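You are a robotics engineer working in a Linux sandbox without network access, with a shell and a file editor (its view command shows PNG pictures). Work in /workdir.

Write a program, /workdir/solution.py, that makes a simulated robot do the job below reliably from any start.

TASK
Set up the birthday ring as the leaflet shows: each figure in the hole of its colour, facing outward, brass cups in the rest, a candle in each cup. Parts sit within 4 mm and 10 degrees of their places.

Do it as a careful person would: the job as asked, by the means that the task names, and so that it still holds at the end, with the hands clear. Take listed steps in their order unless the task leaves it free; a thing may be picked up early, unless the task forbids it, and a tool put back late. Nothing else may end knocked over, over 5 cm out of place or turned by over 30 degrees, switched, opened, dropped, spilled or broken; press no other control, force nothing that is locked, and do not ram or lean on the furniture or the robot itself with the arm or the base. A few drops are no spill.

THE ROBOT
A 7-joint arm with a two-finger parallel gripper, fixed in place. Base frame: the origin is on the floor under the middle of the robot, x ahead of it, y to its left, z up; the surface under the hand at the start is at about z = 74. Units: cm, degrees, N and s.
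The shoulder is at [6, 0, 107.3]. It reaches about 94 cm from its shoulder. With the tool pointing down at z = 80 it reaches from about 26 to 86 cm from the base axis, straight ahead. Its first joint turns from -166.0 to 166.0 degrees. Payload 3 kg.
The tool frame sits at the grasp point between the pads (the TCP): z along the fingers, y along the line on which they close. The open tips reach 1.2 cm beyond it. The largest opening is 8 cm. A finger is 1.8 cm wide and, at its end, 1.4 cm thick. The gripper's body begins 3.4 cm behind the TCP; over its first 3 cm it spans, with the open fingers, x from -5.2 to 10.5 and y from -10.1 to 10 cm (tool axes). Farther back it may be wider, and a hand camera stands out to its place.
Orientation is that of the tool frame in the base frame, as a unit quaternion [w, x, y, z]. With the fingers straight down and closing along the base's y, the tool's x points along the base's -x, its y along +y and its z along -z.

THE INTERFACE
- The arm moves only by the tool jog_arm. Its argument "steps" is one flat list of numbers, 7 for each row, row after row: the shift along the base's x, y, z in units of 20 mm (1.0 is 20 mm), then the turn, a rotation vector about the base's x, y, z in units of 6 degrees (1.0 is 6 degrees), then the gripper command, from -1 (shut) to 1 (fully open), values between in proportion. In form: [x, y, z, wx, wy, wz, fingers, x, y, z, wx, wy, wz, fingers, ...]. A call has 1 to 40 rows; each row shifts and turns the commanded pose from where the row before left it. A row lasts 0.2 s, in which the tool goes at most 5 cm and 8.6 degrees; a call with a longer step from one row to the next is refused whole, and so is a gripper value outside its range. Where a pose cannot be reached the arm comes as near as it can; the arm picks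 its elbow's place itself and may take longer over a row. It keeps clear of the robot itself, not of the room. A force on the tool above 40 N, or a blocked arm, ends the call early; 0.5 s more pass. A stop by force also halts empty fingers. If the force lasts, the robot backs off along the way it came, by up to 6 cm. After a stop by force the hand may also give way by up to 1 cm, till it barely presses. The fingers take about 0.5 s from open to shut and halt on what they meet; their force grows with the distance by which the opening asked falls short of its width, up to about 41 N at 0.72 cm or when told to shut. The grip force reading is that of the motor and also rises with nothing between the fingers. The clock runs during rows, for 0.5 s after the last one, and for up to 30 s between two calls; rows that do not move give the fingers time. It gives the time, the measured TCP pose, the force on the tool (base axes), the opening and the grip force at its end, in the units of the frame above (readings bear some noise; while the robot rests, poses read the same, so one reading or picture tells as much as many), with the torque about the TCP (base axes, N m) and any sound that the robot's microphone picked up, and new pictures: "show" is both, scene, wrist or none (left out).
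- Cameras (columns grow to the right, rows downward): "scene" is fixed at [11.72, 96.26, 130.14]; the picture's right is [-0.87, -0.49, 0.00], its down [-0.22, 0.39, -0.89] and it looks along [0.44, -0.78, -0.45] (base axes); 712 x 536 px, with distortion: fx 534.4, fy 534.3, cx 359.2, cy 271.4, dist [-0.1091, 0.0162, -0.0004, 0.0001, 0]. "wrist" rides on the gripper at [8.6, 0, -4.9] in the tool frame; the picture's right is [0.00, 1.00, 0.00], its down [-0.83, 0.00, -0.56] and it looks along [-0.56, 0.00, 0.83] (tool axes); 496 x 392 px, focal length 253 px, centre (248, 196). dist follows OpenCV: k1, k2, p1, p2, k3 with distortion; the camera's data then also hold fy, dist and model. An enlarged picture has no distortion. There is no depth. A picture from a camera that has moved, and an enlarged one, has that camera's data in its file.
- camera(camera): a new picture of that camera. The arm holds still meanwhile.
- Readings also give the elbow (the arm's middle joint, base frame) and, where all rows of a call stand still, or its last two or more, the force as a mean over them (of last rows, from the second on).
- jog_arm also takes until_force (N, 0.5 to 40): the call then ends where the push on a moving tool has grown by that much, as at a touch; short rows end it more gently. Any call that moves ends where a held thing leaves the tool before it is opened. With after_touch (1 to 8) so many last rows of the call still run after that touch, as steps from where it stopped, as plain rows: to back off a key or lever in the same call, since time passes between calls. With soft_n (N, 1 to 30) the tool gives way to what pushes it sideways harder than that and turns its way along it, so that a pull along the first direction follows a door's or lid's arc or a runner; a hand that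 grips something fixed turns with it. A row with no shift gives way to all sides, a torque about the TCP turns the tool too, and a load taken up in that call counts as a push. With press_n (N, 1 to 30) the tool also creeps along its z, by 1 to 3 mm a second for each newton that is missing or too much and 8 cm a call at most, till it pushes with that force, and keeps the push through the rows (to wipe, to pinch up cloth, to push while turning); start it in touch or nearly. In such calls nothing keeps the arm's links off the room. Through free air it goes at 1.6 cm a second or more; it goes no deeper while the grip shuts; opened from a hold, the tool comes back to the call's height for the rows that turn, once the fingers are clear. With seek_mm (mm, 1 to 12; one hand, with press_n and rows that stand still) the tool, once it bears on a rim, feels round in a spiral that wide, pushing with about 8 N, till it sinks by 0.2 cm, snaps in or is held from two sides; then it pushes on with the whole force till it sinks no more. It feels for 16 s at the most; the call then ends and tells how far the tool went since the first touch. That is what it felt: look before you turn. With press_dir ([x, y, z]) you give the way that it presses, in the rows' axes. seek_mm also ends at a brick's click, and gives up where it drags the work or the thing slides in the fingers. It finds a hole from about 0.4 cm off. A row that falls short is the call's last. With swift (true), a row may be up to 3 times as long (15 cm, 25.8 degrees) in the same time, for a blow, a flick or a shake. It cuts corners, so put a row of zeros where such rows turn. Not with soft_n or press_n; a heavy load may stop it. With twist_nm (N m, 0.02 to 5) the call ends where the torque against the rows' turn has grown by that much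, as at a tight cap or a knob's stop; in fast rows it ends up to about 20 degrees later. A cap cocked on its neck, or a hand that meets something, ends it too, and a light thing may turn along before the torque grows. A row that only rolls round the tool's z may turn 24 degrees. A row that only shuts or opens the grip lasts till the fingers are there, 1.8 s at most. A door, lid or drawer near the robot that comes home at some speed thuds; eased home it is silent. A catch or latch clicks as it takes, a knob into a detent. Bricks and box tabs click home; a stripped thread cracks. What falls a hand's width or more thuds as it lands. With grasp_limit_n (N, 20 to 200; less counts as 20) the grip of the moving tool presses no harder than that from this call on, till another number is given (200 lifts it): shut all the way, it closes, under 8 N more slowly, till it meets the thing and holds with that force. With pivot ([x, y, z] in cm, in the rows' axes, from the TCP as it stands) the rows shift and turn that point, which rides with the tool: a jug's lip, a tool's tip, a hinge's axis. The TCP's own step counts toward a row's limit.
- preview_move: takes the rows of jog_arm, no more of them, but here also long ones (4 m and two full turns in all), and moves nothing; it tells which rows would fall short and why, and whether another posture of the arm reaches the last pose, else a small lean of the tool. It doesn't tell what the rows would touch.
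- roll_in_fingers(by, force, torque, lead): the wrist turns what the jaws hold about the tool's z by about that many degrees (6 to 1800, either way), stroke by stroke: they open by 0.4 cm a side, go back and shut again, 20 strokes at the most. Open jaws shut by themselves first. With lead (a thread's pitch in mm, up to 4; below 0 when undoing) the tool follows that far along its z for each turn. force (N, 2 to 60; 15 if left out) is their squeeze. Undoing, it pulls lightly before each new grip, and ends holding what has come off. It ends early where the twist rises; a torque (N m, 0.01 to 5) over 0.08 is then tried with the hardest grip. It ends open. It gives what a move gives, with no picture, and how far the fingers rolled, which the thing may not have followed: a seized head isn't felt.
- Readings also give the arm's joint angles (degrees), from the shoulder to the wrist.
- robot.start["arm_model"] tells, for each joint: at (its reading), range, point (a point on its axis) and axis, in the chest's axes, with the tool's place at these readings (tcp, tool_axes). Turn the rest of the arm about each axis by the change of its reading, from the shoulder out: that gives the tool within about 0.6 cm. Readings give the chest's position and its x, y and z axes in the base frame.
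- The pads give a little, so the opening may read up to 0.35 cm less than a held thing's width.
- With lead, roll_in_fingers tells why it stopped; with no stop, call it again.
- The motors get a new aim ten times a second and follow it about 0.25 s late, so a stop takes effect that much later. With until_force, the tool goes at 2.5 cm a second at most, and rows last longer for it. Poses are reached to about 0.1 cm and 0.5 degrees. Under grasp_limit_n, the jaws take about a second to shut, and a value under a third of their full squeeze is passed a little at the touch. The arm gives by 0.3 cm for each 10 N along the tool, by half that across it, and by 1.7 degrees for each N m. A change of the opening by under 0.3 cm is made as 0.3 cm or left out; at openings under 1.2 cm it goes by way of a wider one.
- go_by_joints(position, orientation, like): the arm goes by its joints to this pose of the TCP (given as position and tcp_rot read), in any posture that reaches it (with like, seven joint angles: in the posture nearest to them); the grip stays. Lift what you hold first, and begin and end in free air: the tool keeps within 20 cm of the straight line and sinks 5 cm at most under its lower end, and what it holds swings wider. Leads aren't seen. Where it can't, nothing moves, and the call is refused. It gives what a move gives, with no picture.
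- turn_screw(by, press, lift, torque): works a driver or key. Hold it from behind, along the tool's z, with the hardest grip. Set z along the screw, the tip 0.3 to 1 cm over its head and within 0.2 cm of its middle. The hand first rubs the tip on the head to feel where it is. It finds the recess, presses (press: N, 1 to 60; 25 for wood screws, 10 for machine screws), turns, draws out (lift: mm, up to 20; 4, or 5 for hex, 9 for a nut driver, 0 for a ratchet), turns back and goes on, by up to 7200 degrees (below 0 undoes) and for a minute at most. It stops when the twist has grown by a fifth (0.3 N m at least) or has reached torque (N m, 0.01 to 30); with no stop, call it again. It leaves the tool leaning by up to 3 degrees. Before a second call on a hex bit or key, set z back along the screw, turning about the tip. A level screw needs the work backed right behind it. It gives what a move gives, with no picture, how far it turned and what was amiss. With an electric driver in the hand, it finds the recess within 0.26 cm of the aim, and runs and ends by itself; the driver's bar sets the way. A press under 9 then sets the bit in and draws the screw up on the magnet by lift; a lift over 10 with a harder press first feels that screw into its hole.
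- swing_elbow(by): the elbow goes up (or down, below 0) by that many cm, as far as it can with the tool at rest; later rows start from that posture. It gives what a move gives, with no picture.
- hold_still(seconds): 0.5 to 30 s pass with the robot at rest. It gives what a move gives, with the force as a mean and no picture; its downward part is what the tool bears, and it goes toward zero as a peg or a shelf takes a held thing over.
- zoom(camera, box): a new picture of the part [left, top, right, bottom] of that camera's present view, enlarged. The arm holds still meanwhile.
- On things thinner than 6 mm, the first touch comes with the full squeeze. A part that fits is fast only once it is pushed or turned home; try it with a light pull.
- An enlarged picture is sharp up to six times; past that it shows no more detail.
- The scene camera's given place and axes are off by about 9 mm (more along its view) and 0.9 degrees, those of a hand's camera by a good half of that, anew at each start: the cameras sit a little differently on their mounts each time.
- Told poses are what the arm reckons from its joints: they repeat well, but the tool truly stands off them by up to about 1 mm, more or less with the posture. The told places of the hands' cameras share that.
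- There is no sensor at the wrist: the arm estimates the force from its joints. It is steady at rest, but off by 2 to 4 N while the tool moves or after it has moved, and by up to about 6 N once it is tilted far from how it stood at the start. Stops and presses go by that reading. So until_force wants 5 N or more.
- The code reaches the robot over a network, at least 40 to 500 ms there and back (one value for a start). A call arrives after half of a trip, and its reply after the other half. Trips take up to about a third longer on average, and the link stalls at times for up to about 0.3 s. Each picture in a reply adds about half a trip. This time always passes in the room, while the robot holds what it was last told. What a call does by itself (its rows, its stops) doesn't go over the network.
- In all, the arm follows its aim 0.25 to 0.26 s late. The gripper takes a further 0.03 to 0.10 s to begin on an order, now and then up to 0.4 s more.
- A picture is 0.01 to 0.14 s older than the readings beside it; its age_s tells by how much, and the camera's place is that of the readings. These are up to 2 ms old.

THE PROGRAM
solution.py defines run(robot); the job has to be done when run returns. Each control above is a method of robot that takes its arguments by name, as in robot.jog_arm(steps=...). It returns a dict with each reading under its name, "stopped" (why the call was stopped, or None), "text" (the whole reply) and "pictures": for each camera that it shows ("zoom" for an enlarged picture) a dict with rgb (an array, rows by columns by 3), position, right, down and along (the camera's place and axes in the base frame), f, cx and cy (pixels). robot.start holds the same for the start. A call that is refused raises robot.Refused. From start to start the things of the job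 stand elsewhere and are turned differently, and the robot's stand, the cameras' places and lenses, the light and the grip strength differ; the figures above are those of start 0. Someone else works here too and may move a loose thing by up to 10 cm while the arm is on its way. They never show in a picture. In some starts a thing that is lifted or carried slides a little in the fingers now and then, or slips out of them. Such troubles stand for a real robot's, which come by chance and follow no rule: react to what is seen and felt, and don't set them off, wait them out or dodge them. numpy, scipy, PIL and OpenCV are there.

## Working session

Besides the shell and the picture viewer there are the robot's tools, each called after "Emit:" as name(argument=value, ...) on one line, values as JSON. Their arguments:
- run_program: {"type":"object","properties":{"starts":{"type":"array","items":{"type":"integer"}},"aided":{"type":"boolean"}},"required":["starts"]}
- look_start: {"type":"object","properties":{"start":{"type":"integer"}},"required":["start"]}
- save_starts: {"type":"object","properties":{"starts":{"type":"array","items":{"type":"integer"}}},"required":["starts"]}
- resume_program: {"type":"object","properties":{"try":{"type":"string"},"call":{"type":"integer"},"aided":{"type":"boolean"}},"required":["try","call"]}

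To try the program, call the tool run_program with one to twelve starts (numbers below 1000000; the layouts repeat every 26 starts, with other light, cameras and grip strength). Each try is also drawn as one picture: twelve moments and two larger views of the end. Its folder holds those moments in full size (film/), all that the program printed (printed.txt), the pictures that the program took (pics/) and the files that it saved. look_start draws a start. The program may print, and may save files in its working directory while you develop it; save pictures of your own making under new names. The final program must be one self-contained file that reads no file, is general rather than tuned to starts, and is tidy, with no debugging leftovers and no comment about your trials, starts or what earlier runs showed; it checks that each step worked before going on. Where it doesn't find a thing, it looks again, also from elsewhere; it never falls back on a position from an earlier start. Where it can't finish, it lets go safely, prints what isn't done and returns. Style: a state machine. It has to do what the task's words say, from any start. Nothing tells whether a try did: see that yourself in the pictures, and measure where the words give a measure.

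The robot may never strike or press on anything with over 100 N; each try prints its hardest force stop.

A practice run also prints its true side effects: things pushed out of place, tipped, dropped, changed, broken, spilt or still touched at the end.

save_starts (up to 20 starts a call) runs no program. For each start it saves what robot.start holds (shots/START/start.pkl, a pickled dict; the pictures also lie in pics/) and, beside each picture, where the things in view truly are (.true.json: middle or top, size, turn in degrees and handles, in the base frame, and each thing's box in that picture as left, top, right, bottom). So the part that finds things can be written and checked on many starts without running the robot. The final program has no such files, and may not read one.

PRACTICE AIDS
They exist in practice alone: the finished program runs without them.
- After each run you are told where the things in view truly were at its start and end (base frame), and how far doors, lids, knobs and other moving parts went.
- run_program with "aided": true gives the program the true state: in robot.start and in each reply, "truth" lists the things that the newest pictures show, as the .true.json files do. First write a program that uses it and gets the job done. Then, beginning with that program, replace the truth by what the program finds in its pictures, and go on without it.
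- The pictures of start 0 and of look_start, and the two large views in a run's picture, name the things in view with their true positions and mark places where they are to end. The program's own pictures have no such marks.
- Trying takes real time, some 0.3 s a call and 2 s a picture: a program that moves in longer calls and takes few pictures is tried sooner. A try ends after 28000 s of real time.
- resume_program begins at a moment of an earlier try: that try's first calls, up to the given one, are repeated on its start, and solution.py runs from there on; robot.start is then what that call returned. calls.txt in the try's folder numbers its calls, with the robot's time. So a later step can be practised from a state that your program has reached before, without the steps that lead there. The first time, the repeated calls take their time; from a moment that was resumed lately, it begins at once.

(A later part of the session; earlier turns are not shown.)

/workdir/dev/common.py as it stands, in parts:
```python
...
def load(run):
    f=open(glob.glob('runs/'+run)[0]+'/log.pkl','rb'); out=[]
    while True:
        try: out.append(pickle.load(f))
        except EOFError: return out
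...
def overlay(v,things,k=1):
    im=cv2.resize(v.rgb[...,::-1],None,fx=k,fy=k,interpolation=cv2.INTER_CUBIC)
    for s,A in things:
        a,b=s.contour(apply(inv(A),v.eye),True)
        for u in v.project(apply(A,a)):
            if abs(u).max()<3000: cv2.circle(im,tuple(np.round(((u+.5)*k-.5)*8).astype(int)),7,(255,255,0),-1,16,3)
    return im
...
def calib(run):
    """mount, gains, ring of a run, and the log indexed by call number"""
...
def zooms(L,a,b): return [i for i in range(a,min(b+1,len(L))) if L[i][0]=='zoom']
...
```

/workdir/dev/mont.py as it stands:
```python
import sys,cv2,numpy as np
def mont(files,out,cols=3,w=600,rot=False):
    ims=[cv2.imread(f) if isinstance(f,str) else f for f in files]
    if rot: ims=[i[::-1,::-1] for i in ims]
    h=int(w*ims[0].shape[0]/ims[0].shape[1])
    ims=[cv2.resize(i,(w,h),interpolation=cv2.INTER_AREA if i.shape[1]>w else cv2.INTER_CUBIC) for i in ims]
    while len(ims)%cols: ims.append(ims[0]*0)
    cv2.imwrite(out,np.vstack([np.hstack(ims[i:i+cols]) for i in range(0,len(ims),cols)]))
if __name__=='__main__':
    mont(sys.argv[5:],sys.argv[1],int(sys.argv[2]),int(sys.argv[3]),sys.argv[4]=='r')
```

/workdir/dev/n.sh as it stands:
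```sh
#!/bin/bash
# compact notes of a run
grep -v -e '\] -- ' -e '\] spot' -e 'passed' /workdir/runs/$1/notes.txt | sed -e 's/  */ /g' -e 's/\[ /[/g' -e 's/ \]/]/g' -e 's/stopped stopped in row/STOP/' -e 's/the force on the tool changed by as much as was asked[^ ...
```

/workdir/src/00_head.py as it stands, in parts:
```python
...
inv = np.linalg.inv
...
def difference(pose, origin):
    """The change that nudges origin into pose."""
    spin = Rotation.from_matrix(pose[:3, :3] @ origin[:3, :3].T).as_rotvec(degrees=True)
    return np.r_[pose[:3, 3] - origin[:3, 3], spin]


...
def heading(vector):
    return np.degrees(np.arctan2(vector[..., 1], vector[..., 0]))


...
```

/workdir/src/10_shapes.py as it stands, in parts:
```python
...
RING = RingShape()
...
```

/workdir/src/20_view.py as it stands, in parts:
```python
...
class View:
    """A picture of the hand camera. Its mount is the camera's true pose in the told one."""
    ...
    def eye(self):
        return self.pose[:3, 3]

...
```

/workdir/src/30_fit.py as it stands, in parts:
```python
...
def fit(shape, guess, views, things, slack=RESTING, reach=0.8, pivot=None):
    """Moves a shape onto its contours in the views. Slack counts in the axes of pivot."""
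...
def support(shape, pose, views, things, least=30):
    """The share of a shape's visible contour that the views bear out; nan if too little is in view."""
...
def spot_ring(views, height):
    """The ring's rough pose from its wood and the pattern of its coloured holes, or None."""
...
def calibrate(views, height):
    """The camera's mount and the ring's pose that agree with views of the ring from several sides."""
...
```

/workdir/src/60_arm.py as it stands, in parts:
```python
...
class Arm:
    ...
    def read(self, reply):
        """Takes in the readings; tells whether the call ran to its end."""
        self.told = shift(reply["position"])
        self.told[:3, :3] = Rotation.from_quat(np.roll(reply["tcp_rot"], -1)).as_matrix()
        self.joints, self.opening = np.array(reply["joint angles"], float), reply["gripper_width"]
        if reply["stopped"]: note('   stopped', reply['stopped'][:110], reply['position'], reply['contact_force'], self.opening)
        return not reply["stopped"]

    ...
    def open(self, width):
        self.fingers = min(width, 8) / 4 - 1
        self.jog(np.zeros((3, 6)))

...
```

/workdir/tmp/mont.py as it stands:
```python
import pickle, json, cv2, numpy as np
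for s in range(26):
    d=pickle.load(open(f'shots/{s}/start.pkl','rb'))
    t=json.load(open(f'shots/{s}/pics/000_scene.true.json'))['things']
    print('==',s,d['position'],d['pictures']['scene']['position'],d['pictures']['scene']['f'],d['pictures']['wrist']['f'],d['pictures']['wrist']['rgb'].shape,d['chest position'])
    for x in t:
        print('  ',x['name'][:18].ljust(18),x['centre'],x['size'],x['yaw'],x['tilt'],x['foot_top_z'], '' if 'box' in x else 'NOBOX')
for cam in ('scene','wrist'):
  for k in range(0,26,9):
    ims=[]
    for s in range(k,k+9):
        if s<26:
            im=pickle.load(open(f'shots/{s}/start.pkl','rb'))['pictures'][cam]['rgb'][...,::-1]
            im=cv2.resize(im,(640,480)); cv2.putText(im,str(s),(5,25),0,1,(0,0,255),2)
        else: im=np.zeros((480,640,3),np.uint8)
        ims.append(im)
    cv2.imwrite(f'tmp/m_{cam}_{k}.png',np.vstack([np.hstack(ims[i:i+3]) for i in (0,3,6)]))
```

Emit:
run_program(starts=[3,24,23,12], aided=true)

```text
start 3: the program ran to its end; ended at 628 s after 406 calls; force stops 0; side effects: none; picture: runs/012_start3/film.png
truly, at the start (base frame, cm): birthday ring middle [52.9, 45.8, 75.0], turned -44.0 degrees; wooden number middle [22.8, 39.5, 77.9], turned -59.0 degrees; wooden tree middle [46.5, 65.2, 77.9], turned -71.0 degrees; wooden toadstool middle [30.4, 77.5, 77.2], turned -45.0 degrees; wooden heart middle [17.7, 71.1, 77.3], turned -47.0 degrees; wooden star middle [36.1, 33.0, 77.5], turned 170.0 degrees; brass cup middle [41.0, 26.0, 75.6], turned -154.0 degrees; beeswax candle middle [66.2, 31.8, 79.0], turned -45.0 degrees; brass cup middle [69.6, 35.4, 75.6], turned 115.0 degrees; beeswax candle middle [70.3, 27.7, 79.0], turned -45.0 degrees; brass cup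 middle [41.0, 17.7, 75.6], turned 9.0 degrees; beeswax candle middle [74.4, 23.6, 79.0], turned -45.0 degrees; brass cup middle [84.9, 16.2, 75.6], turned 40.0 degrees; beeswax candle middle [78.5, 19.5, 79.0], turned -45.0 degrees; candle block middle [69.7, 23.0, 75.0], turned -45.0 degrees; figure block middle [27.5, 62.9, 75.0], turned -35.0 degrees
truly, at the end (base frame, cm): birthday ring middle [52.9, 45.8, 75.0], turned -44.0 degrees; wooden number middle [45.6, 39.0, 78.5], turned -44.0 degrees; wooden tree middle [61.9, 50.2, 78.5], turned -64.0 degrees; wooden toadstool middle [58.8, 37.7, 77.8], turned -144.0 degrees; wooden heart middle [44.6, 51.4, 77.9], turned -124.0 degrees; wooden star middle [56.9, 54.9, 78.1], turned 155.0 degrees; brass cup middle [62.6, 43.4, 76.2], turned -108.0 degrees; beeswax candle middle [52.1, 35.9, 80.8], turned -35.0 degrees; brass cup middle [52.2, 35.9, 76.2], turned 64.0 degrees; beeswax candle middle [62.6, 43.4, 80.8], turned -29.0 degrees; brass cup middle [50.1, 55.4, 76.2], turned -5.0 degrees; beeswax candle middle [50.2, 55.4, 80.8], turned -14.0 degrees; brass cup middle [43.0, 44.7, 76.2], turned 120.0 degrees; beeswax candle middle [43.0, 44.8, 80.8], turned -9.0 degrees; leaflet middle [67.5, 69.4, 87.3], turned -51.0 degrees; candle block middle [69.7, 23.0, 75.0], turned -45.0 degrees
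The ring is set up.

start 24: the program ran to its end; ended at 1201 s after 681 calls; force stops 0; side effects: none; picture: runs/012_start24/film.png
truly, at the start (base frame, cm): birthday ring middle [64.2, 13.4, 75.0], turned -88.0 degrees; wooden number middle [63.6, 60.3, 77.9], turned 130.0 degrees; wooden tree middle [48.1, 56.3, 75.0], turned -134.0 degrees; wooden toadstool middle [49.5, 38.3, 77.2], turned 81.0 degrees; wooden heart middle [50.4, 31.0, 77.3], turned -9.0 degrees; wooden star middle [72.0, 47.8, 77.5], turned -39.0 degrees; brass cup middle [69.5, -3.9, 75.6], turned 20.0 degrees; beeswax candle middle [61.3, -3.9, 79.0], turned -87.0 degrees; brass cup middle [45.2, -27.2, 75.6], turned 178.0 degrees; beeswax candle middle [61.6, -9.7, 79.0], turned -87.0 degrees; brass cup middle [76.6, -9.6, 75.6], turned -40.0 degrees; beeswax candle middle [61.9, -15.5, 79.0], turned -87.0 degrees; brass cup middle [48.5, -14.0, 75.4], turned -143.0 degrees; beeswax candle middle [62.1, -21.3, 79.0], turned -87.0 degrees; candle block middle [57.9, -12.8, 75.0], turned -87.0 degrees; leaflet middle [90.3, 22.0, 87.3], turned -90.0 degrees
truly, at the end (base frame, cm): birthday ring middle [64.3, 13.4, 75.0], turned -87.0 degrees; wooden number middle [54.3, 13.4, 78.5], turned -86.0 degrees; wooden tree middle [73.8, 10.4, 78.5], turned -107.0 degrees; wooden toadstool middle [63.0, 3.5, 77.8], turned -6.0 degrees; wooden heart middle [62.1, 23.1, 77.9], turned 13.0 degrees; wooden star middle [73.5, 17.2, 78.1], turned -67.0 degrees; brass cup middle [56.3, 19.4, 76.2], turned -121.0 degrees; beeswax candle middle [56.9, 6.6, 80.8], turned -75.0 degrees; brass cup middle [68.9, 22.3, 76.2], turned -120.0 degrees; beeswax candle middle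 [69.7, 4.9, 80.8], turned -84.0 degrees; brass cup middle [56.9, 6.6, 76.2], turned -9.0 degrees; beeswax candle middle [68.9, 22.2, 80.8], turned -55.0 degrees; brass cup middle [69.7, 5.0, 76.2], turned 151.0 degrees; beeswax candle middle [56.3, 19.4, 80.8], turned -48.0 degrees; leaflet middle [90.3, 22.0, 87.3], turned -90.0 degrees; candle block middle [58.0, -12.8, 75.0], turned -87.0 degrees
approach: the cup is not seen where it was
check: the cup is not seen where it was let go
The ring is set up.

start 23: the program ran to its end; ended at 772 s after 507 calls; force stops 0; side effects: none; picture: runs/012_start23/film.png
truly, at the start (base frame, cm): birthday ring middle [67.5, 21.6, 75.0], turned -179.0 degrees; wooden number middle [78.7, 42.6, 77.9], turned 98.0 degrees; wooden tree middle [57.5, 38.9, 77.9], turned -7.0 degrees; wooden toadstool middle [60.3, 66.5, 77.2], turned 50.0 degrees; wooden heart middle [68.8, 64.8, 77.3], turned 19.0 degrees; wooden star middle [41.8, 47.4, 77.5], turned 107.0 degrees; brass cup middle [79.3, -8.8, 75.6], turned -75.0 degrees; beeswax candle middle [70.3, -1.4, 79.0], turned -82.0 degrees; brass cup middle [44.6, -8.9, 75.6], turned -161.0 degrees; beeswax candle middle [71.0, -7.1, 79.0], turned -82.0 degrees; brass cup middle [77.0, 4.3, 75.6], turned -138.0 degrees; beeswax candle middle [71.8, -12.9, 79.0], turned -82.0 degrees; brass cup middle [50.2, -2.9, 75.6], turned -50.0 degrees; beeswax candle middle [72.5, -18.6, 79.0], turned -82.0 degrees; candle block middle [67.6, -10.5, 75.0], turned -82.0 degrees
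truly, at the end (base frame, cm): birthday ring middle [66.8, 20.9, 75.0], turned -179.0 degrees; wooden number middle [67.1, 30.9, 78.5], turned 180.0 degrees; wooden tree middle [63.5, 11.5, 78.5], turned -17.0 degrees; wooden toadstool middle [56.9, 22.5, 77.8], turned -100.0 degrees; wooden heart middle [76.6, 22.9, 77.9], turned -79.0 degrees; wooden star middle [70.4, 11.6, 78.1], turned 23.0 degrees; brass cup middle [75.5, 16.1, 76.2], turned -42.0 degrees; beeswax candle middle [60.3, 28.4, 80.8], turned -57.0 degrees; brass cup middle [73.1, 28.7, 76.2], turned 159.0 degrees; beeswax candle middle [58.2, 15.7, 80.8], turned -67.0 degrees; brass cup middle [60.3, 28.4, 76.2], turned -171.0 degrees; beeswax candle middle [75.5, 16.0, 80.8], turned -67.0 degrees; brass cup middle [58.2, 15.7, 76.2], turned 35.0 degrees; beeswax candle middle [73.1, 28.7, 80.8], turned -45.0 degrees; leaflet middle [95.5, 15.8, 87.3], turned -84.0 degrees; figure block middle [65.5, 47.0, 75.0], turned -90.0 degrees
release: a move fell short
The ring is set up.

start 12: the program ran to its end; ended at 851 s after 466 calls; force stops 0; side effects: none; picture: runs/012_start12/film.png
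truly, at the start (base frame, cm): birthday ring middle [66.7, 19.3, 75.0], turned -95.0 degrees; wooden number middle [71.0, 48.7, 74.9], turned -89.0 degrees; wooden tree middle [73.8, 58.1, 77.9], turned -142.0 degrees; wooden toadstool middle [74.0, 41.0, 77.2], turned -33.0 degrees; wooden heart middle [43.3, 25.8, 77.3], turned -174.0 degrees; wooden star middle [66.0, 62.2, 77.5], turned 68.0 degrees; brass cup middle [49.1, -12.6, 75.6], turned 174.0 degrees; beeswax candle middle [64.2, -1.5, 79.0], turned -90.0 degrees; brass cup middle [74.6, 1.7, 75.6], turned 158.0 degrees; beeswax candle middle [64.3, -7.3, 79.0], turned -90.0 degrees; brass cup middle [49.3, -5.1, 75.6], turned 97.0 degrees; beeswax candle middle [64.3, -13.1, 79.0], turned -90.0 degrees; brass cup middle [79.7, -5.7, 75.6], turned 26.0 degrees; beeswax candle middle [64.3, -18.9, 79.0], turned -90.0 degrees; figure block middle [58.7, 46.1, 75.0], turned -95.0 degrees
truly, at the end (base frame, cm): birthday ring middle [66.7, 19.3, 75.0], turned -95.0 degrees; wooden number middle [56.7, 20.7, 78.5], turned -95.0 degrees; wooden tree middle [75.7, 14.9, 78.5], turned 65.0 degrees; wooden toadstool middle [64.0, 9.6, 77.8], turned -16.0 degrees; wooden heart middle [65.9, 29.2, 77.9], turned -175.0 degrees; wooden star middle [76.3, 21.8, 78.1], turned -75.0 degrees; brass cup middle [59.7, 26.4, 76.2], turned -99.0 degrees; beeswax candle middle [58.5, 13.5, 80.8], turned -70.0 degrees; brass cup middle [58.5, 13.5, 76.2], turned 147.0 degrees; beeswax candle middle [70.9, 10.2, 80.8], turned -80.0 degrees; brass cup middle [72.4, 27.4, 76.2], turned 108.0 degrees; beeswax candle middle [72.4, 27.5, 80.8], turned -49.0 degrees; brass cup middle [70.9, 10.2, 76.2], turned 97.0 degrees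; beeswax candle middle [59.6, 26.4, 80.8], turned -44.0 degrees; leaflet middle [92.2, 23.3, 87.3], turned -91.0 degrees; candle block middle [60.5, -10.2, 75.0], turned -90.0 degrees
carry: it found no way there; nothing moved
carry: it found no way there; nothing moved
carry: it found no way there; nothing moved
carry: it found no way there; nothing moved
The ring is set up.
```

```bash
cd /workdir; ls runs/012_start3; cat runs/012_start3/printed.txt | head; dev/n.sh 012_start24 | grep -v -e '\] ring' -e 'at grip' -e 'mouth' -e seated | cut -c1-140 | tail -n +18 | head -150
```

```text
calls.txt
film
film.png
log.pkl
notes.txt
pics
printed.txt
solution.py
The ring is set up.
[63] pre 0.98 [0.27 -0.24 -0.06 0.08 -0.15 -0.88]
[65] width 4.6 4.65
[66] goal True [73.28 17.29 74.66] 0.0 9.81
[71] hold 0.91 [-0.03 -0.16 -0.02 -0.07 0.08 0.21]
[71] align [-0.03 -0.12 -2.48 -0.04 -0.08 0.95]
[74] hold 0.91 [0.01 -0. -0.01 0.02 0.03 0.12]
[74] align [0.09 0.02 0. -0.02 -0.14 0.19]
[75] STOP 11: force [73.19, 17.17, 80.15] [1.1, -0.2, 1.7] 4.6
[75] insert -0.02 [-0.05 0. -0.02 -0.09 0.12 -0.2]
[79] check 0.96 [0.04 0.23]
[79] plan tree [47.77 56.39 75.15] 94.97 [3.28 4.5 4.25] tilt 50.28 45.0 False
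[86] pre 0.84 [0.32 0.05 -0.03 -0.06 -0.06 -0.55]
[88] width 3.27 3.28
[89] goal False [34.03 53.48 73.98] 0.0 44.95
[94] hold 0.88 [-0.04 -0.06 0.1 -0.1 0.21 1.69]
[94] align [0.27 -0.13 -3.81 0.97 0.66 0.97]
[97] hold 0.95 [-0.05 0. 0.02 -0.75 0.03 -0.91]
[97] align [0.02 0.1 0.03 -0.15 0.19 -1.19]
[102] check 1.0 [58.54 43.58]
[102] plan tree [34.11 53.5 77.88] 0.49 [1.19 4. 0.] tilt 0.49 0.0 True
[110] pre 0.97 [0.24 -0.14 0.03 0.09 -0.13 -0.69]
[112] width 1.18 1.19
[113] goal True [73.67 10.35 74.54] 0.0 0.16
[120] hold 1.0 [-0.06 -0.16 0. 0.12 -0.77 -0.67]
[120] align [-0.04 -0.04 -2.23 -0.79 0.27 -0.79]
[123] hold 0.97 [0.01 0.01 0.01 -0.03 0.15 -0.17]
[123] align [-0. -0.04 0. 0.41 -0.07 -0.04]
[124] STOP 11: force [73.59, 10.34, 80.05] [0.1, -1.3, 1.8] 1.18
[124] insert -0.11 [-0. 0.02 -0.11 0.41 0.1 0.04]
[128] check 0.79 [0.07 0.45]
[176] leaflet [80.6 22.44 -0.39] 0.23
[176] block [60.35 42.07] [21.5 12.5] 90.0
[176] block [57.8 -12.52] [12.36 22.52] 2.86
[176] present [92.6 -28.93] [21.5 12.] 90.0
[176] gone candle [62.01 -21.03 78.97] 0.57
[176] gone candle [61.53 -9.37 78.96] 0.31
[176] gone candle [61.21 -3.68 78.97] 0.59
[176] gone candle [61.65 -15.19 79.06] 0.55
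[176] gone cup [69.43 -3.68 75.54] 0.57
[176] found candle 0.8 [61.32 -9.8 79.] 0.36 0.0 False
[176] found heart 0.67 [50.24 31.24 77.25] 0.65 171.23 True
[176] plan heart [50.24 31.24 77.25] 0.65 [1.19 4. 0.] tilt 0.65 0.0 True
[181] pre 0.95 [-0.01 -0.32 0.03 -0.38 0.13 0.72]
[183] width 1.18 1.19
[184] goal True [61.9 23.41 74.74] 0.0 0.42
[190] hold 0.99 [0.02 -0.13 0. 0.01 0.06 -0.53]
[190] align [0.07 -0.33 -2.55 0.09 -0.02 0.16]
[193] hold 0.99 [0. -0. 0.01 0.02 0.23 0.03]
[193] align [0. 0.04 -0.06 0.16 -0.24 0.21]
[194] STOP 11: force [61.94, 23.16, 79.72] [-0.8, -2.0, 2.4] 1.18
[194] insert 0.06 [0.03 -0.04 0.06 -0.03 0.14 0.25]
[198] check 0.97 [0.03 0.61]
[232] leaflet [80.73 22.38 0.04] 0.22
[232] block [60.36 42.13] [21.5 12.5] 90.0
[232] block [57.86 -12.87] [22.5 12.5] 90.0
[232] block [42.36 80.13] [6.5 20.5] 90.0
[232] block [19.36 -36.12] [16. 9.5] 90.0
[232] present [94.14 -28.42] [21.13 13.32] 80.54
[232] found candle 0.86 [61.01 -3.7 79.02] 0.45 0.0 False
[232] found candle 0.86 [61.82 -15.28 78.91] 0.19 0.0 False
[232] found toadstool 0.66 [49.35 38.41 77.33] 2.1 80.75 True
[232] plan toadstool [49.35 38.41 77.33] 2.1 [4.74 7.5 1.5] tilt 3.62 5.0 True
[237] pre 0.86 [-0.02 -0.29 -0.06 -1.17 -1.24 0.72]
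[239] width 4.64 4.74
[240] goal True [62.63 3.69 74.69] 0.0 5.09
[247] hold 0.9 [-0.13 -0.24 0.04 0.96 -0.56 -0.47]
[247] align [0.3 0.02 -2.45 0.71 -1. 0.38]
[250] hold 0.93 [-0. -0. -0. 0.03 0.02 0.13]
[250] align [0.08 0. 0.01 -0.15 0.27 0.44]
[251] STOP 11: force [62.79, 3.64, 79.21] [0.1, -0.8, 1.1] 4.64
[251] insert -0.01 [0.02 -0.02 -0.01 0.11 0.48 0.01]
[255] check 0.78 [0.09 1.04]
[255] plan number [63.27 60.43 77.98] 0.68 [4.2 7. 2.05] tilt 25.3 25.0 True
[262] pre 1.0 [0.18 0.06 -0.07 -1.04 0.01 0.88]
[264] width 4.1 4.2
[265] goal True [53.8 13.05 74.58] 0.0 25.27
[273] hold 0.96 [0.01 -0.21 0.06 0.53 0.09 -0.22]
[273] align [0.27 -0.04 -2.3 0.43 -0.1 -0.49]
[276] hold 0.91 [0.01 -0. 0. 0.02 0.07 0.05]
[276] align [0.02 0.02 0.01 0.07 0.12 0.06]
[277] STOP 5: force [54.75, 13.57, 80.56] [0.9, -0.5, -0.8] 4.1
[277] insert 1.24 [0. 0.02 1.24 -0.07 -0.12 -0.06]
[278] STOP 3: sank [54.85, 13.5, 79.3] [1.2, -2.3, -0.7] 4.1
[278] seek [0.1 -0.06 -0.02 0.37 0.47 0.89]
[282] check 0.92 [0.05 0.8]
[282] plan cup [76.44 -9.39 75.52] 3.67 [1.8 4.5 0.] tilt 3.67 0.0 True
[289] pre 0.62 [-0.15 -0.16 0. -1.08 -0.16 0.02]
[291] width 1.75 1.8
[292] goal True [56.79 6.63 74.6] 0.0 0.42
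[299] hold 0.6 [-0.08 -0.11 0.01 -1.18 -1.33 -0.01]
[299] align [-0.18 0.1 -2.36 -0.25 1.84 0.26]
[302] hold 0.58 [0. -0. -0. -0.04 -0.01 -0.]
[302] align [0.04 0.01 -0.07 0.06 0.2 -0.17]
[303] STOP 11: force [56.84, 6.65, 77.79] [0.3, 0.0, 1.2] 1.75
[303] insert -0.02 [0.05 -0.02 -0.02 0.28 0.18 -0.45]
[307] check 0.67 [0.02 0.3]
[307] plan cup [48.37 -13.82 75.39] 68.23 [1.8 4.5 0.75] tilt 28.23 40.0 True
[315] pre 0.64 [-0.11 -0.35 -0.05 -1.35 -0.2 -3.42]
[317] width 1.75 1.8
[318] goal True [69.45 5.1 74.67] 0.0 39.88
[326] hold 0.72 [-0.01 -0.09 0.13 -1.18 1.28 -0.99]
[326] align [0.17 -0.08 -2.31 -1.74 0.19 -0.5]
[329] hold 0.66 [0.05 0.06 -0.04 -0.84 -0. -0.67]
[329] align [-0.04 -0.07 -0.1 -0.73 0.6 -0.01]
[330] STOP 11: force [70.28, 4.43, 78.11] [0.3, -1.4, 0.7] 1.75
[330] insert 0.06 [-0.01 0.02 0.06 0.01 -0.06 -0.06]
[334] check 0.76 [0.02 0.5]
[334] plan cup [45.19 -27.1 75.5] 0.19 [1.8 4.5 0.] tilt 5.19 5.0 True
[342] pre 0.63 [-0.17 0.06 0.04 -0.38 -0.24 -0.]
[344] width 1.71 1.8
[345] goal True [68.55 22.34 74.71] 0.0 4.78
[352] hold 0.79 [-0.01 -0.2 0.12 1.85 3.78 0.17]
[352] align [0.12 0.06 -2.4 1.02 -4.12 0.26]
[355] hold 0.77 [0. 0.01 0.01 -0.75 0.75 0.01]
[355] align [-0. 0. -0.02 -0.96 -0.79 -0.27]
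[356] STOP 11: force [68.58, 22.29, 77.75] [0.7, -2.4, 1.0] 1.71
[356] insert -0.08 [0.13 0. -0.08 -0.17 -0.13 -0.19]
[360] check 0.69 [0.05 0.31]
[407] leaflet [80.65 22.17 -0.04] 0.24
[407] block [60.4 42.04] [21.5 12.5] 90.0
[407] block [57.9 -12.46] [22.5 12.5] 90.0
[407] present [91.78 -28.43] [20.34 10.59] 64.44
[407] gone number [54.09 13.26 78.58] 0.35
[407] gone candle [61.4 -9.44 78.98] 0.51
[407] gone candle [61.82 -15.28 78.91] 0.56
[407] found candle 0.74 [61.81 -21.69 78.95] 0.63 0.0 False
[407] found number 0.95 [54.01 13.67 78.59] 0.92 -87.57 True
[407] found cup 0.69 [69.39 -3.78 75.58] 155.79 81.93 True
[407] plan number [54.01 13.67 78.59] 0.92 [1.19 4. 0.] tilt 0.92 0.0 True
[413] pre 0.94 [0.3 -0.16 -0.02 0.46 -0.45 -0.77]
[415] width 1.18 1.19
[416] goal True [54.17 12.76 74.62] 0.0 0.21
[422] hold 0.81 [-0.09 -0.09 -0.04 -1.01 -0.87 0.14]
[422] align [0.19 0.03 -2.5 -0.72 -1.18 0.17]
[425] hold 0.84 [-3.87 0.16 -1.07 -0.64 -34.13 -1.35]
[425] align [0.4 -3.89 -1.02 -34.25 -2.57 -2.03]
[425] goal True [54.32 13.03 74.65] 0.0 34.92
[431] hold 0.82 [2.85 -0.12 0.95 0.05 25.54 2.03]
[431] align [-0.16 2.75 -3.48 25.22 2.1 2.04]
[431] goal True [54.28 13.06 74.66] 0.0 9.43
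[436] hold 0.84 [0.77 -0.04 0.44 0.43 4.92 -1.29]
[436] align [0.08 0.7 -2.23 5.13 0.45 -0.86]
[439] hold 0.86 [-3.65 0.44 -1.39 -2.2 -30.47 -2.88]
[439] align [0.54 -3.73 -1.01 -30.4 -3.64 -3.27]
[439] goal True [54.31 13.01 74.64] 0.0 35.02
[446] hold 0.86 [-0.05 0.26 0.01 -0.05 -0.29 -2.97]
[446] align [0.29 0.02 -2.39 -0.28 -1.8 -2.55]
[449] hold 0.78 [2.27 -0.06 0.81 0.75 20.84 -0.71]
[449] align [0.04 2.39 -0.57 21.09 -0.43 0.76]
[449] goal False [44.24 42.81 73.98] 0.0 14.89
```

View /workdir/runs/012_start23/film.png

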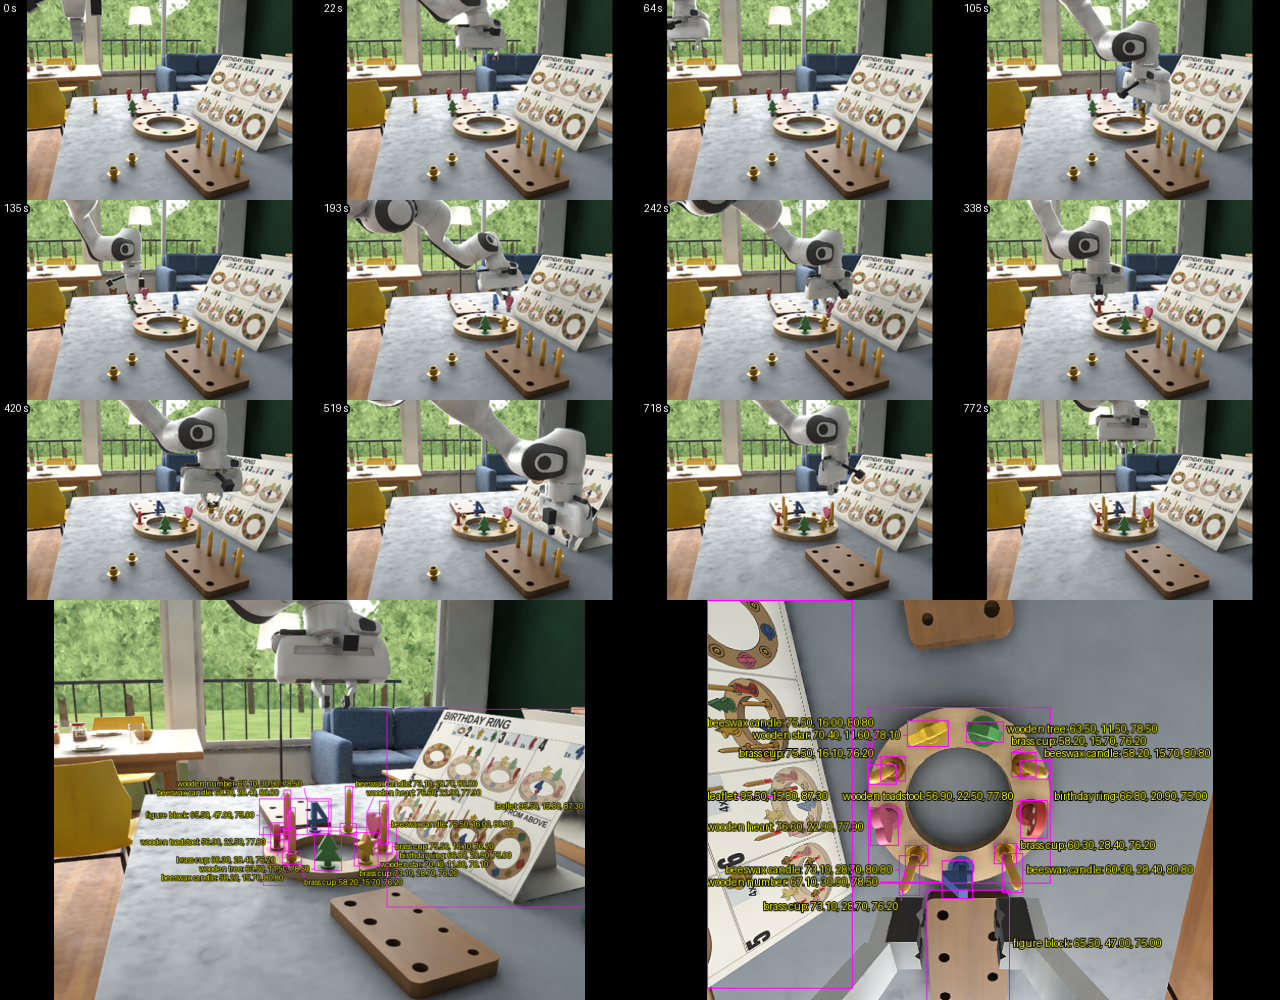

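```bash
cd /workdir && grep -h calibration runs/0{09,10,11,12}*/notes.txt; ls -d runs/0{09,10,11,12}*; dev/n.sh 012_start24 | head -32 | cut -c1-150
```

```text
[13] calibration 5 [  -0.17   -0.1     0.32    0.14   -0.16    0.07   52.85   45.86   76.01 -133.89] 0.07 0.24
[16] calibration 5 [ 0.14 -0.27  0.26  0.27 -0.1   0.12 67.58 21.74 76.17 89.86] 0.26 0.84
[17] calibration 4 [  -0.42    0.02   -0.42    0.03    0.08    0.09   64.02   13.48   76.06 -178.05] 0.09 0.33
[13] calibration 5 [  -0.16   -0.08    0.31    0.16   -0.19    0.09   52.85   45.86   76.03 -134.17] 0.08 0.2
[30] calibration 5 [-0.02 -0.25  0.21  0.26  0.22 -0.23 67.54 21.74 76.2  90.55] 0.1 0.31
[25] calibration 5 [  0.24   0.25  -0.73  -0.34   0.2    0.    66.67  19.2   76.18 174.96] 0.06 0.18
[23] calibration 5 [ 0.05 -0.27  0.22  0.26  0.05 -0.11 67.53 21.72 76.18 90.38] 0.1 0.27
[24] calibration 6 [  -0.7     0.02   -0.42    0.04    0.61   -0.33   64.03   13.48   76.04 -177.13] 0.2 0.63
[19] calibration 5 [  -0.16   -0.06    0.29    0.17   -0.14    0.05   52.84   45.88   76.05 -133.88] 0.12 0.45
runs/009_start3
runs/010_start23
runs/010_start24
runs/010_start3
runs/011_start23
runs/012_start12
runs/012_start23
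runs/012_start24
runs/012_start3
[24] calibration 6 [-0.7 0.02 -0.42 0.04 0.61 -0.33 64.03 13.48 76.04 -177.13] 0.2 0.63
[57] leaflet [80.78 22.35 -0.61] 0.21
[57] block [60.28 42.23] [21.5 12.5] 90.0
[57] block [57.78 -12.27] [23.5 12.5] 90.0
[57] present [93.13 -28.47] [21.03 12.17] 71.57
[57] ring anew 0.66 [-0.02 0.06 0.03 0. 0. -0.8]
[57] found star 0.93 [71.74 47.95 77.54] 0.34 142.41 False
[57] found number 0.95 [63.36 60.53 77.91] 0.36 129.44 False
[57] found candle 0.87 [62.01 -21.03 78.97] 0.31 0.0 False
[57] found candle 0.83 [61.53 -9.37 78.96] 1.59 0.01 False
[57] found candle 0.76 [61.21 -3.68 78.97] 0.27 0.0 False
[57] found cup 0.82 [45.22 -27.11 75.51] 0.11 -0.0 False
[57] mouth [0.42 0.81]
[57] found tree 0.69 [47.77 56.39 75.15] 94.97 -133.25 True
[57] found candle 0.71 [61.65 -15.19 79.06] 0.66 -107.88 True
[57] found cup 0.71 [48.38 -13.92 75.4] 68.34 -79.96 True
[57] mouth [0.62]
[57] found cup 0.7 [76.53 -9.36 75.54] 3.75 0.0 True
[57] mouth [0.84 0.61 0.46]
[57] found cup 0.69 [69.42 -3.7 75.52] 4.29 -0.03 True
[57] mouth [0.36 1. 0.52 0.53]
[57] plan star [71.74 47.95 77.54] 0.34 [4.65 7.5 1.5] tilt 10.28 10.0 True
[63] pre 0.98 [0.27 -0.24 -0.06 0.08 -0.15 -0.88]
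[64] at grip [-0.02 0.01 -0.01 -0.03 0.27 0.33]
[65] width 4.6 4.65
[66] goal True [73.28 17.29 74.66] 0.0 9.81
[71] hold 0.91 [-0.03 -0.16 -0.02 -0.07 0.08 0.21]
[71] ring [0.93] [0.07 -0.28 -0.05 0. -0. 0.88]
[71] align [-0.03 -0.12 -2.48 -0.04 -0.08 0.95]
[74] hold 0.91 [0.01 -0. -0.01 0.02 0.03 0.12]
[74] ring [0.93 1.] [0.01 0. -0.02 0. -0. 0.]
[74] align [0.09 0.02 0. -0.02 -0.14 0.19]
```

```bash
cd /workdir && cat > dev/t_cal2.py <<'E'
exec(open('dev/common.py').read())
ims=[]
for run in sys.argv[1:]:
    L=[l for l in load(run) if not isinstance(l[2],str)]
    txt=open(f'runs/{run}/notes.txt').read()
    a=int(re.findall(r'\[(\d+)\] -- calibrate',txt)[-1]); b=int(re.findall(r'\[(\d+)\] calibration',txt)[-1])
    print(run)
    for i in zooms(L,a+1,b):
        v=View(L[i][2]['pictures']['zoom'],np.eye(4),np.ones(3),8)
        r0=spot_ring([v],76.06)
        if r0 is None: print(i,None); continue
        r=fit(RING,r0,[v],(),[3,3,3,3,3,9],0.8); r2=fit(RING,r,[v],(),[3,3,3,3,3,9],0.4); r3=fit(RING,r2,[v],(),[3,3,3,3,3,9],0.4)
        print(i,'%.2f %.2f %.2f'%tuple(support(RING,x,[v],()) for x in (r,r2,r3)),r0[:3,3],'%.1f'%heading(r0[:3,0]),difference(r,r0),difference(r2,r),L[i][2]['pictures']['zoom'].get('age_s'))
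        ims.append(overlay(v,[(RING,r)],2))
mont(ims[:6],'tmp/a.png',3,1500)
E
python3 dev/t_cal2.py 012_start24 010_start23 012_start3
```

```text
012_start24
7 0.98 0.98 0.98 [64.09 13.93 76.06] -176.0 [ 0.16  0.05 -0.29 -0.06 -0.04 -1.67] [ 0.  0. -0. -0. -0. -0.] 0.026
10 0.94 0.94 0.94 [64.4  13.75 76.06] -176.0 [ 0.08 -0.16 -0.36 -0.23  0.06 -1.67] [ 0. -0. -0. -0.  0. -0.] 0.045
13 0.97 0.97 0.97 [64.57 13.33 76.06] -176.0 [-0.19  0.15 -0.44 -0.19  0.17 -1.65] [ 0.  0. -0. -0.  0. -0.] 0.034
17 0.98 0.98 0.98 [63.76 13.92 76.06] -178.0 [ 0.21 -0.11 -0.41 -0.11 -0.08  0.34] [-0.  0.  0. -0. -0. -0.] 0.037
21 0.98 0.98 0.98 [63.58 13.6  76.06] -178.0 [ 0.09 -0.09 -0.44  0.14 -0.    0.39] [-0. -0. -0.  0. -0. -0.] 0.047
24 1.00 1.00 1.00 [63.49 13.54 76.06] -178.0 [ 0.27  0.35 -0.36  0.06 -0.01  0.32] [ 0.  0. -0.  0. -0.  0.] 0.039
010_start23
8 0.98 0.98 0.98 [68.31 21.88 76.06] 90.0 [-0.64 -0.2   0.61  0.21 -0.3   0.16] [-0. -0.  0.  0.  0.  0.] 0.097
10 0.93 0.93 0.93 [68.13 21.48 76.06] 90.0 [-0.48  0.1   0.54 -0.14 -0.17  0.27] [ 0.  0. -0. -0. -0.  0.] 0.101
12 0.97 0.97 0.97 [67.77 21.32 76.06] 90.0 [-0.13  0.06  0.43 -0.34 -0.03  0.32] [-0.  0. -0. -0. -0.  0.] 0.099
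14 0.98 0.98 0.98 [67.36 22.11 76.06] 90.0 [ 0.17 -0.    0.42  0.31 -0.24  0.23] [-0. -0. -0.  0. -0. -0.] 0.124
16 1.00 1.00 1.00 [67.88 22.36 76.06] 90.0 [-0.13 -0.55  0.56  0.3  -0.18  0.01] [ 0.  0. -0.  0. -0.  0.] 0.122
012_start3
7 0.96 0.96 0.96 [52.69 45.99 76.06] -134.0 [-0.1  -0.06  0.27  0.1  -0.1   0.24] [ 0. -0.  0.  0. -0.  0.] 0.02
10 0.92 0.92 0.92 [52.85 45.9  76.06] -134.0 [-0.02  0.23  0.29 -0.03 -0.13  0.24] [-0.  0.  0.  0.  0. -0.] 0.046
13 0.98 0.98 0.98 [53.29 45.9  76.06] -134.0 [-0.24  0.09  0.3  -0.02 -0.15  0.21] [-0.  0. -0. -0. -0. -0.] 0.015
16 0.98 0.98 0.98 [52.79 45.9  76.06] -134.0 [-0.17 -0.12  0.29  0.04  0.4   0.22] [ 0.  0. -0. -0.  0.  0.] 0.02
19 0.99 0.99 0.99 [52.7  46.04 76.06] -134.0 [-0.07 -0.24  0.33  0.21  0.22  0.24] [ 0.  0. -0.  0.  0.  0.] 0.02
```

```bash
cd /workdir && cat > dev/t_cal3.py <<'E'
exec(open('dev/common.py').read())
def note(*a):
    if a[0]=='calibration': print(*a[1:3],'%.2f %.2f'%a[3:])
for run in sys.argv[1:]:
    L=[l for l in load(run) if not isinstance(l[2],str)]
    txt=open(f'runs/{run}/notes.txt').read()
    a=int(re.findall(r'\[(\d+)\] -- calibrate',txt)[-1]); b=int(re.findall(r'\[(\d+)\] calibration',txt)[-1])
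    print(run)
    I=zooms(L,a+1,b)
    for i in I:
        p=L[i][2]['pictures']['zoom']; print(i,p['f'],p['cx'],p['cy'],np.array(p['position']),[np.array(l[2]['joint angles']) for l in L[:i] if 'joint angles' in l[2]][-1])
    for k in [None]+I:
        print(k,end=' ')
        try: calibrate([View(L[i][2]['pictures']['zoom'],np.eye(4),np.ones(3),8) for i in I if i!=k],76.06)
        except Trouble as e: print(e)
E
python3 dev/t_cal3.py 012_start24 010_start24; sed -n 1,26p runs/012_start24/calls.txt | cut -c1-150
```

```text
012_start24
7 340.9 248.0 264.2 [42.16  8.77 95.42] [  7.7  -4.9   6.1 155.3   1.7   9.8  -1.1]
10 340.9 248.0 264.2 [ 51.68  25.24 101.58] [ 20.7   7.5   0.3 125.   -6.4  45.3  67.1]
13 340.9 248.0 264.2 [ 62.94  17.94 108.07] [  9.1  15.3  -3.2 108.3  22.9  62.6  65.8]
17 340.9 248.0 264.2 [ 65.81  14.43 109.  ] [ 12.2  52.7   2.9  45.3  -2.1 112.2   0.7]
21 340.9 248.0 264.2 [ 64.86   9.94 108.06] [ 19.7  15.4   1.2 108.3 -22.4  62.7 -66. ]
24 340.9 248.0 264.2 [ 58.01  -1.59 101.58] [  7.6   7.4  -1.7 125.1   6.5  45.3 -67. ]
None 6 [  -0.7     0.02   -0.42    0.04    0.61   -0.33   64.03   13.48   76.04 -177.13] 0.20 0.63
7 5 [  -0.68    0.03   -0.43    0.04    0.62   -0.62   64.03   13.47   76.05 -176.88] 0.16 0.45
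10 5 [  -0.69    0.01   -0.41    0.02    0.6    -0.28   64.02   13.48   76.03 -177.22] 0.21 0.73
13 5 [  -0.69    0.04   -0.42    0.04    0.58   -0.34   64.04   13.49   76.05 -177.11] 0.18 0.75
17 5 [  -0.71    0.04   -0.43    0.06    0.62   -0.34   64.02   13.48   76.04 -177.08] 0.19 0.51
21 5 [  -0.68    0.     -0.41    0.03    0.58   -0.34   64.01   13.48   76.02 -177.13] 0.19 0.73
24 5 [  -0.69    0.02   -0.4     0.03    0.59   -0.19   64.03   13.48   76.03 -177.29] 0.20 0.76
010_start24
5 340.9 248.0 264.2 [42.2   8.77 95.43] [  7.8  -4.8   6.  155.2   2.2   9.8  -1.4]
7 340.9 248.0 264.2 [ 51.65  25.2  101.67] [ 20.8   7.5   0.2 124.8  -6.4  45.7  67.1]
9 340.9 248.0 264.2 [ 62.99  17.96 108.05] [  9.1  15.6  -3.3 108.   22.9  63.1  65.8]
12 340.9 248.0 264.2 [ 65.79  14.43 108.96] [ 12.1  52.    2.6  46.6  -1.6 111.3   0.8]
15 340.9 248.0 264.2 [ 64.91   9.95 108.08] [ 20.   15.4   0.8 108.2 -22.3  62.6 -66.2]
17 340.9 248.0 264.2 [ 58.12  -1.65 101.62] [  7.9   7.4  -2.1 125.1   6.7  45.2 -67.3]
None 6 [  -0.47    0.02   -0.42    0.02    0.18    0.01   64.02   13.48   76.05 -177.59] 0.10 0.24
5 5 [  -0.44    0.03   -0.43    0.03    0.11    0.06   64.02   13.48   76.06 -177.66] 0.09 0.29
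7 5 [  -0.51    0.01   -0.41   -0.      0.25   -0.1    64.02   13.48   76.04 -177.48] 0.09 0.25
9 5 [  -0.47    0.01   -0.42    0.02    0.16    0.02   64.02   13.48   76.05 -177.62] 0.11 0.25
12 5 [  -0.51    0.04   -0.43    0.04    0.25   -0.07   64.02   13.48   76.06 -177.48] 0.09 0.23
15 5 [  -0.46    0.01   -0.42    0.02    0.14    0.02   64.01   13.48   76.04 -177.62] 0.08 0.27
17 5 [  -0.45    0.02   -0.41    0.03    0.14    0.1    64.02   13.48   76.04 -177.7 ] 0.09 0.31
1 1.7 s go_by_joints
2 2.9 s hold_still
3 3.2 s zoom
4 5.2 s go_by_joints
5 6.9 s go_by_joints
6 8.2 s hold_still
7 8.5 s zoom
8 11.3 s go_by_joints
9 12.5 s hold_still
10 12.8 s zoom
11 14.6 s go_by_joints
12 15.8 s hold_still
13 16.1 s zoom
14 18.2 s go_by_joints
15 20.0 s go_by_joints
16 21.5 s hold_still
17 21.7 s zoom
18 23.8 s go_by_joints
19 25.6 s go_by_joints
20 26.9 s hold_still
21 27.1 s zoom
22 29.0 s go_by_joints
23 30.3 s hold_still
24 30.5 s zoom
25 34.1 s go_by_joints
26 35.4 s hold_still
```

```bash
cd /workdir && cat > dev/t_cal4.py <<'E'
exec(open('dev/common.py').read())
_ls=least_squares
def least_squares(f,x,**k):
    r=_ls(f,x,**k); print(r.status,r.nfev,r.cost,r.x); print(r.fun.reshape(-1,9,2).mean(1).T, r.fun.reshape(-1,18).std(1))
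    r2=_ls(f,r.x); print(r2.status,r2.nfev,r2.cost,r2.x, np.sqrt(np.diag(inv(r2.jac.T@r2.jac)))*0.15)
    return r
for run in sys.argv[1:]:
    print(run); L,view,ring=calib(run)
    txt=open(f'runs/{run}/notes.txt').read()
    a=int(re.findall(r'\[(\d+)\] -- calibrate',txt)[-1]); b=int(re.findall(r'\[(\d+)\] calibration',txt)[-1])
    for i in zooms(L,0,b):
        v=View(L[i][2]['pictures']['zoom'],np.eye(4),np.ones(3),8)
        r=fit(RING,ring,[v],(),[3,3,3,3,3,9],0.8); r=fit(RING,r,[v],(),[3,3,3,3,3,9],0.4)
        p=L[i][2]['pictures']['zoom']
        print(i,'%.2f'%support(RING,r,[v],()),r[:3,3],'%.2f'%heading(r[:3,0]),np.degrees(r[:2,2]), p['right'],p['along'])
E
python3 dev/t_cal4.py 012_start24 010_start24
```

```text
012_start24
2 13 2.9834505605037323 [  -0.7     0.02   -0.42    0.04    0.61   -0.33   64.03   13.48   76.04 -177.13]
[[-0.51 -0.13  0.23  0.27  0.17 -0.08]
 [ 0.11 -0.02 -0.16 -0.01  0.21 -0.12]] [0.33 0.13 0.22 0.26 0.11 0.13]
2 4 3.427580200015282 [  -0.7     0.03   -0.42    0.04    0.62   -0.36   64.03   13.48   76.04 -177.1 ] [0.03 0.02 0.01 0.04 0.05 0.08 0.   0.   0.01 0.09]
3 0.99 [64.22 13.83 75.64] -177.68 [-0.01  0.16] [-0.04  1.   -0.  ] [ 0.49  0.02 -0.87]
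7 0.98 [64.25 13.98 75.77] -177.67 [-0.04  0.06] [-0.23  0.97 -0.  ] [ 0.79  0.19 -0.59]
10 0.94 [64.49 13.6  75.7 ] -177.67 [0.07 0.23] [0.66 0.75 0.  ] [ 0.47 -0.42 -0.77]
13 0.97 [64.38 13.48 75.62] -177.65 [0.18 0.19] [0.95 0.32 0.  ] [ 0.08 -0.23 -0.97]
17 0.98 [63.98 13.81 75.65] -177.66 [-0.08  0.12] [-0.24  0.97 -0.  ] [ 0.07  0.01 -1.  ]
21 0.98 [63.67 13.51 75.62] -177.61 [-0.   -0.14] [-0.99 -0.14 -0.  ] [-0.04  0.24 -0.97]
24 1.00 [63.76 13.89 75.7 ] -177.68 [-0.01 -0.06] [-0.93  0.37 -0.  ] [ 0.23  0.59 -0.77]
010_start24
2 11 0.7489292447793943 [  -0.47    0.02   -0.42    0.02    0.18    0.01   64.02   13.48   76.05 -177.59]
[[-0.17  0.13  0.    0.04  0.11 -0.1 ]
 [ 0.08 -0.08  0.01 -0.09  0.12 -0.05]] [0.13 0.13 0.04 0.12 0.07 0.09]
2 3 0.7711922831145122 [  -0.47    0.02   -0.42    0.02    0.18    0.01   64.02   13.48   76.05 -177.59] [0.03 0.02 0.01 0.04 0.06 0.08 0.   0.   0.01 0.09]
2 0.99 [64.23 13.83 75.66] -177.65 [0.01 0.15] [-0.04  1.   -0.  ] [ 0.49  0.02 -0.87]
5 0.98 [64.26 13.94 75.78] -177.70 [-0.02  0.08] [-0.23  0.97  0.  ] [ 0.79  0.19 -0.59]
7 0.93 [64.46 13.58 75.72] -177.67 [0.06 0.23] [ 0.66  0.75 -0.  ] [ 0.47 -0.42 -0.77]
9 0.97 [64.4  13.51 75.63] -177.62 [0.19 0.22] [ 0.95  0.32 -0.  ] [ 0.08 -0.23 -0.97]
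12 0.98 [63.97 13.84 75.65] -177.68 [-0.11  0.08] [-0.23  0.97  0.  ] [ 0.07  0.02 -1.  ]
15 0.97 [63.65 13.51 75.65] -177.63 [-0.   -0.09] [-0.99 -0.15  0.  ] [-0.04  0.24 -0.97]
17 1.00 [63.76 13.88 75.7 ] -177.68 [-0.01 -0.03] [-0.93  0.36 -0.  ] [ 0.23  0.59 -0.77]
```

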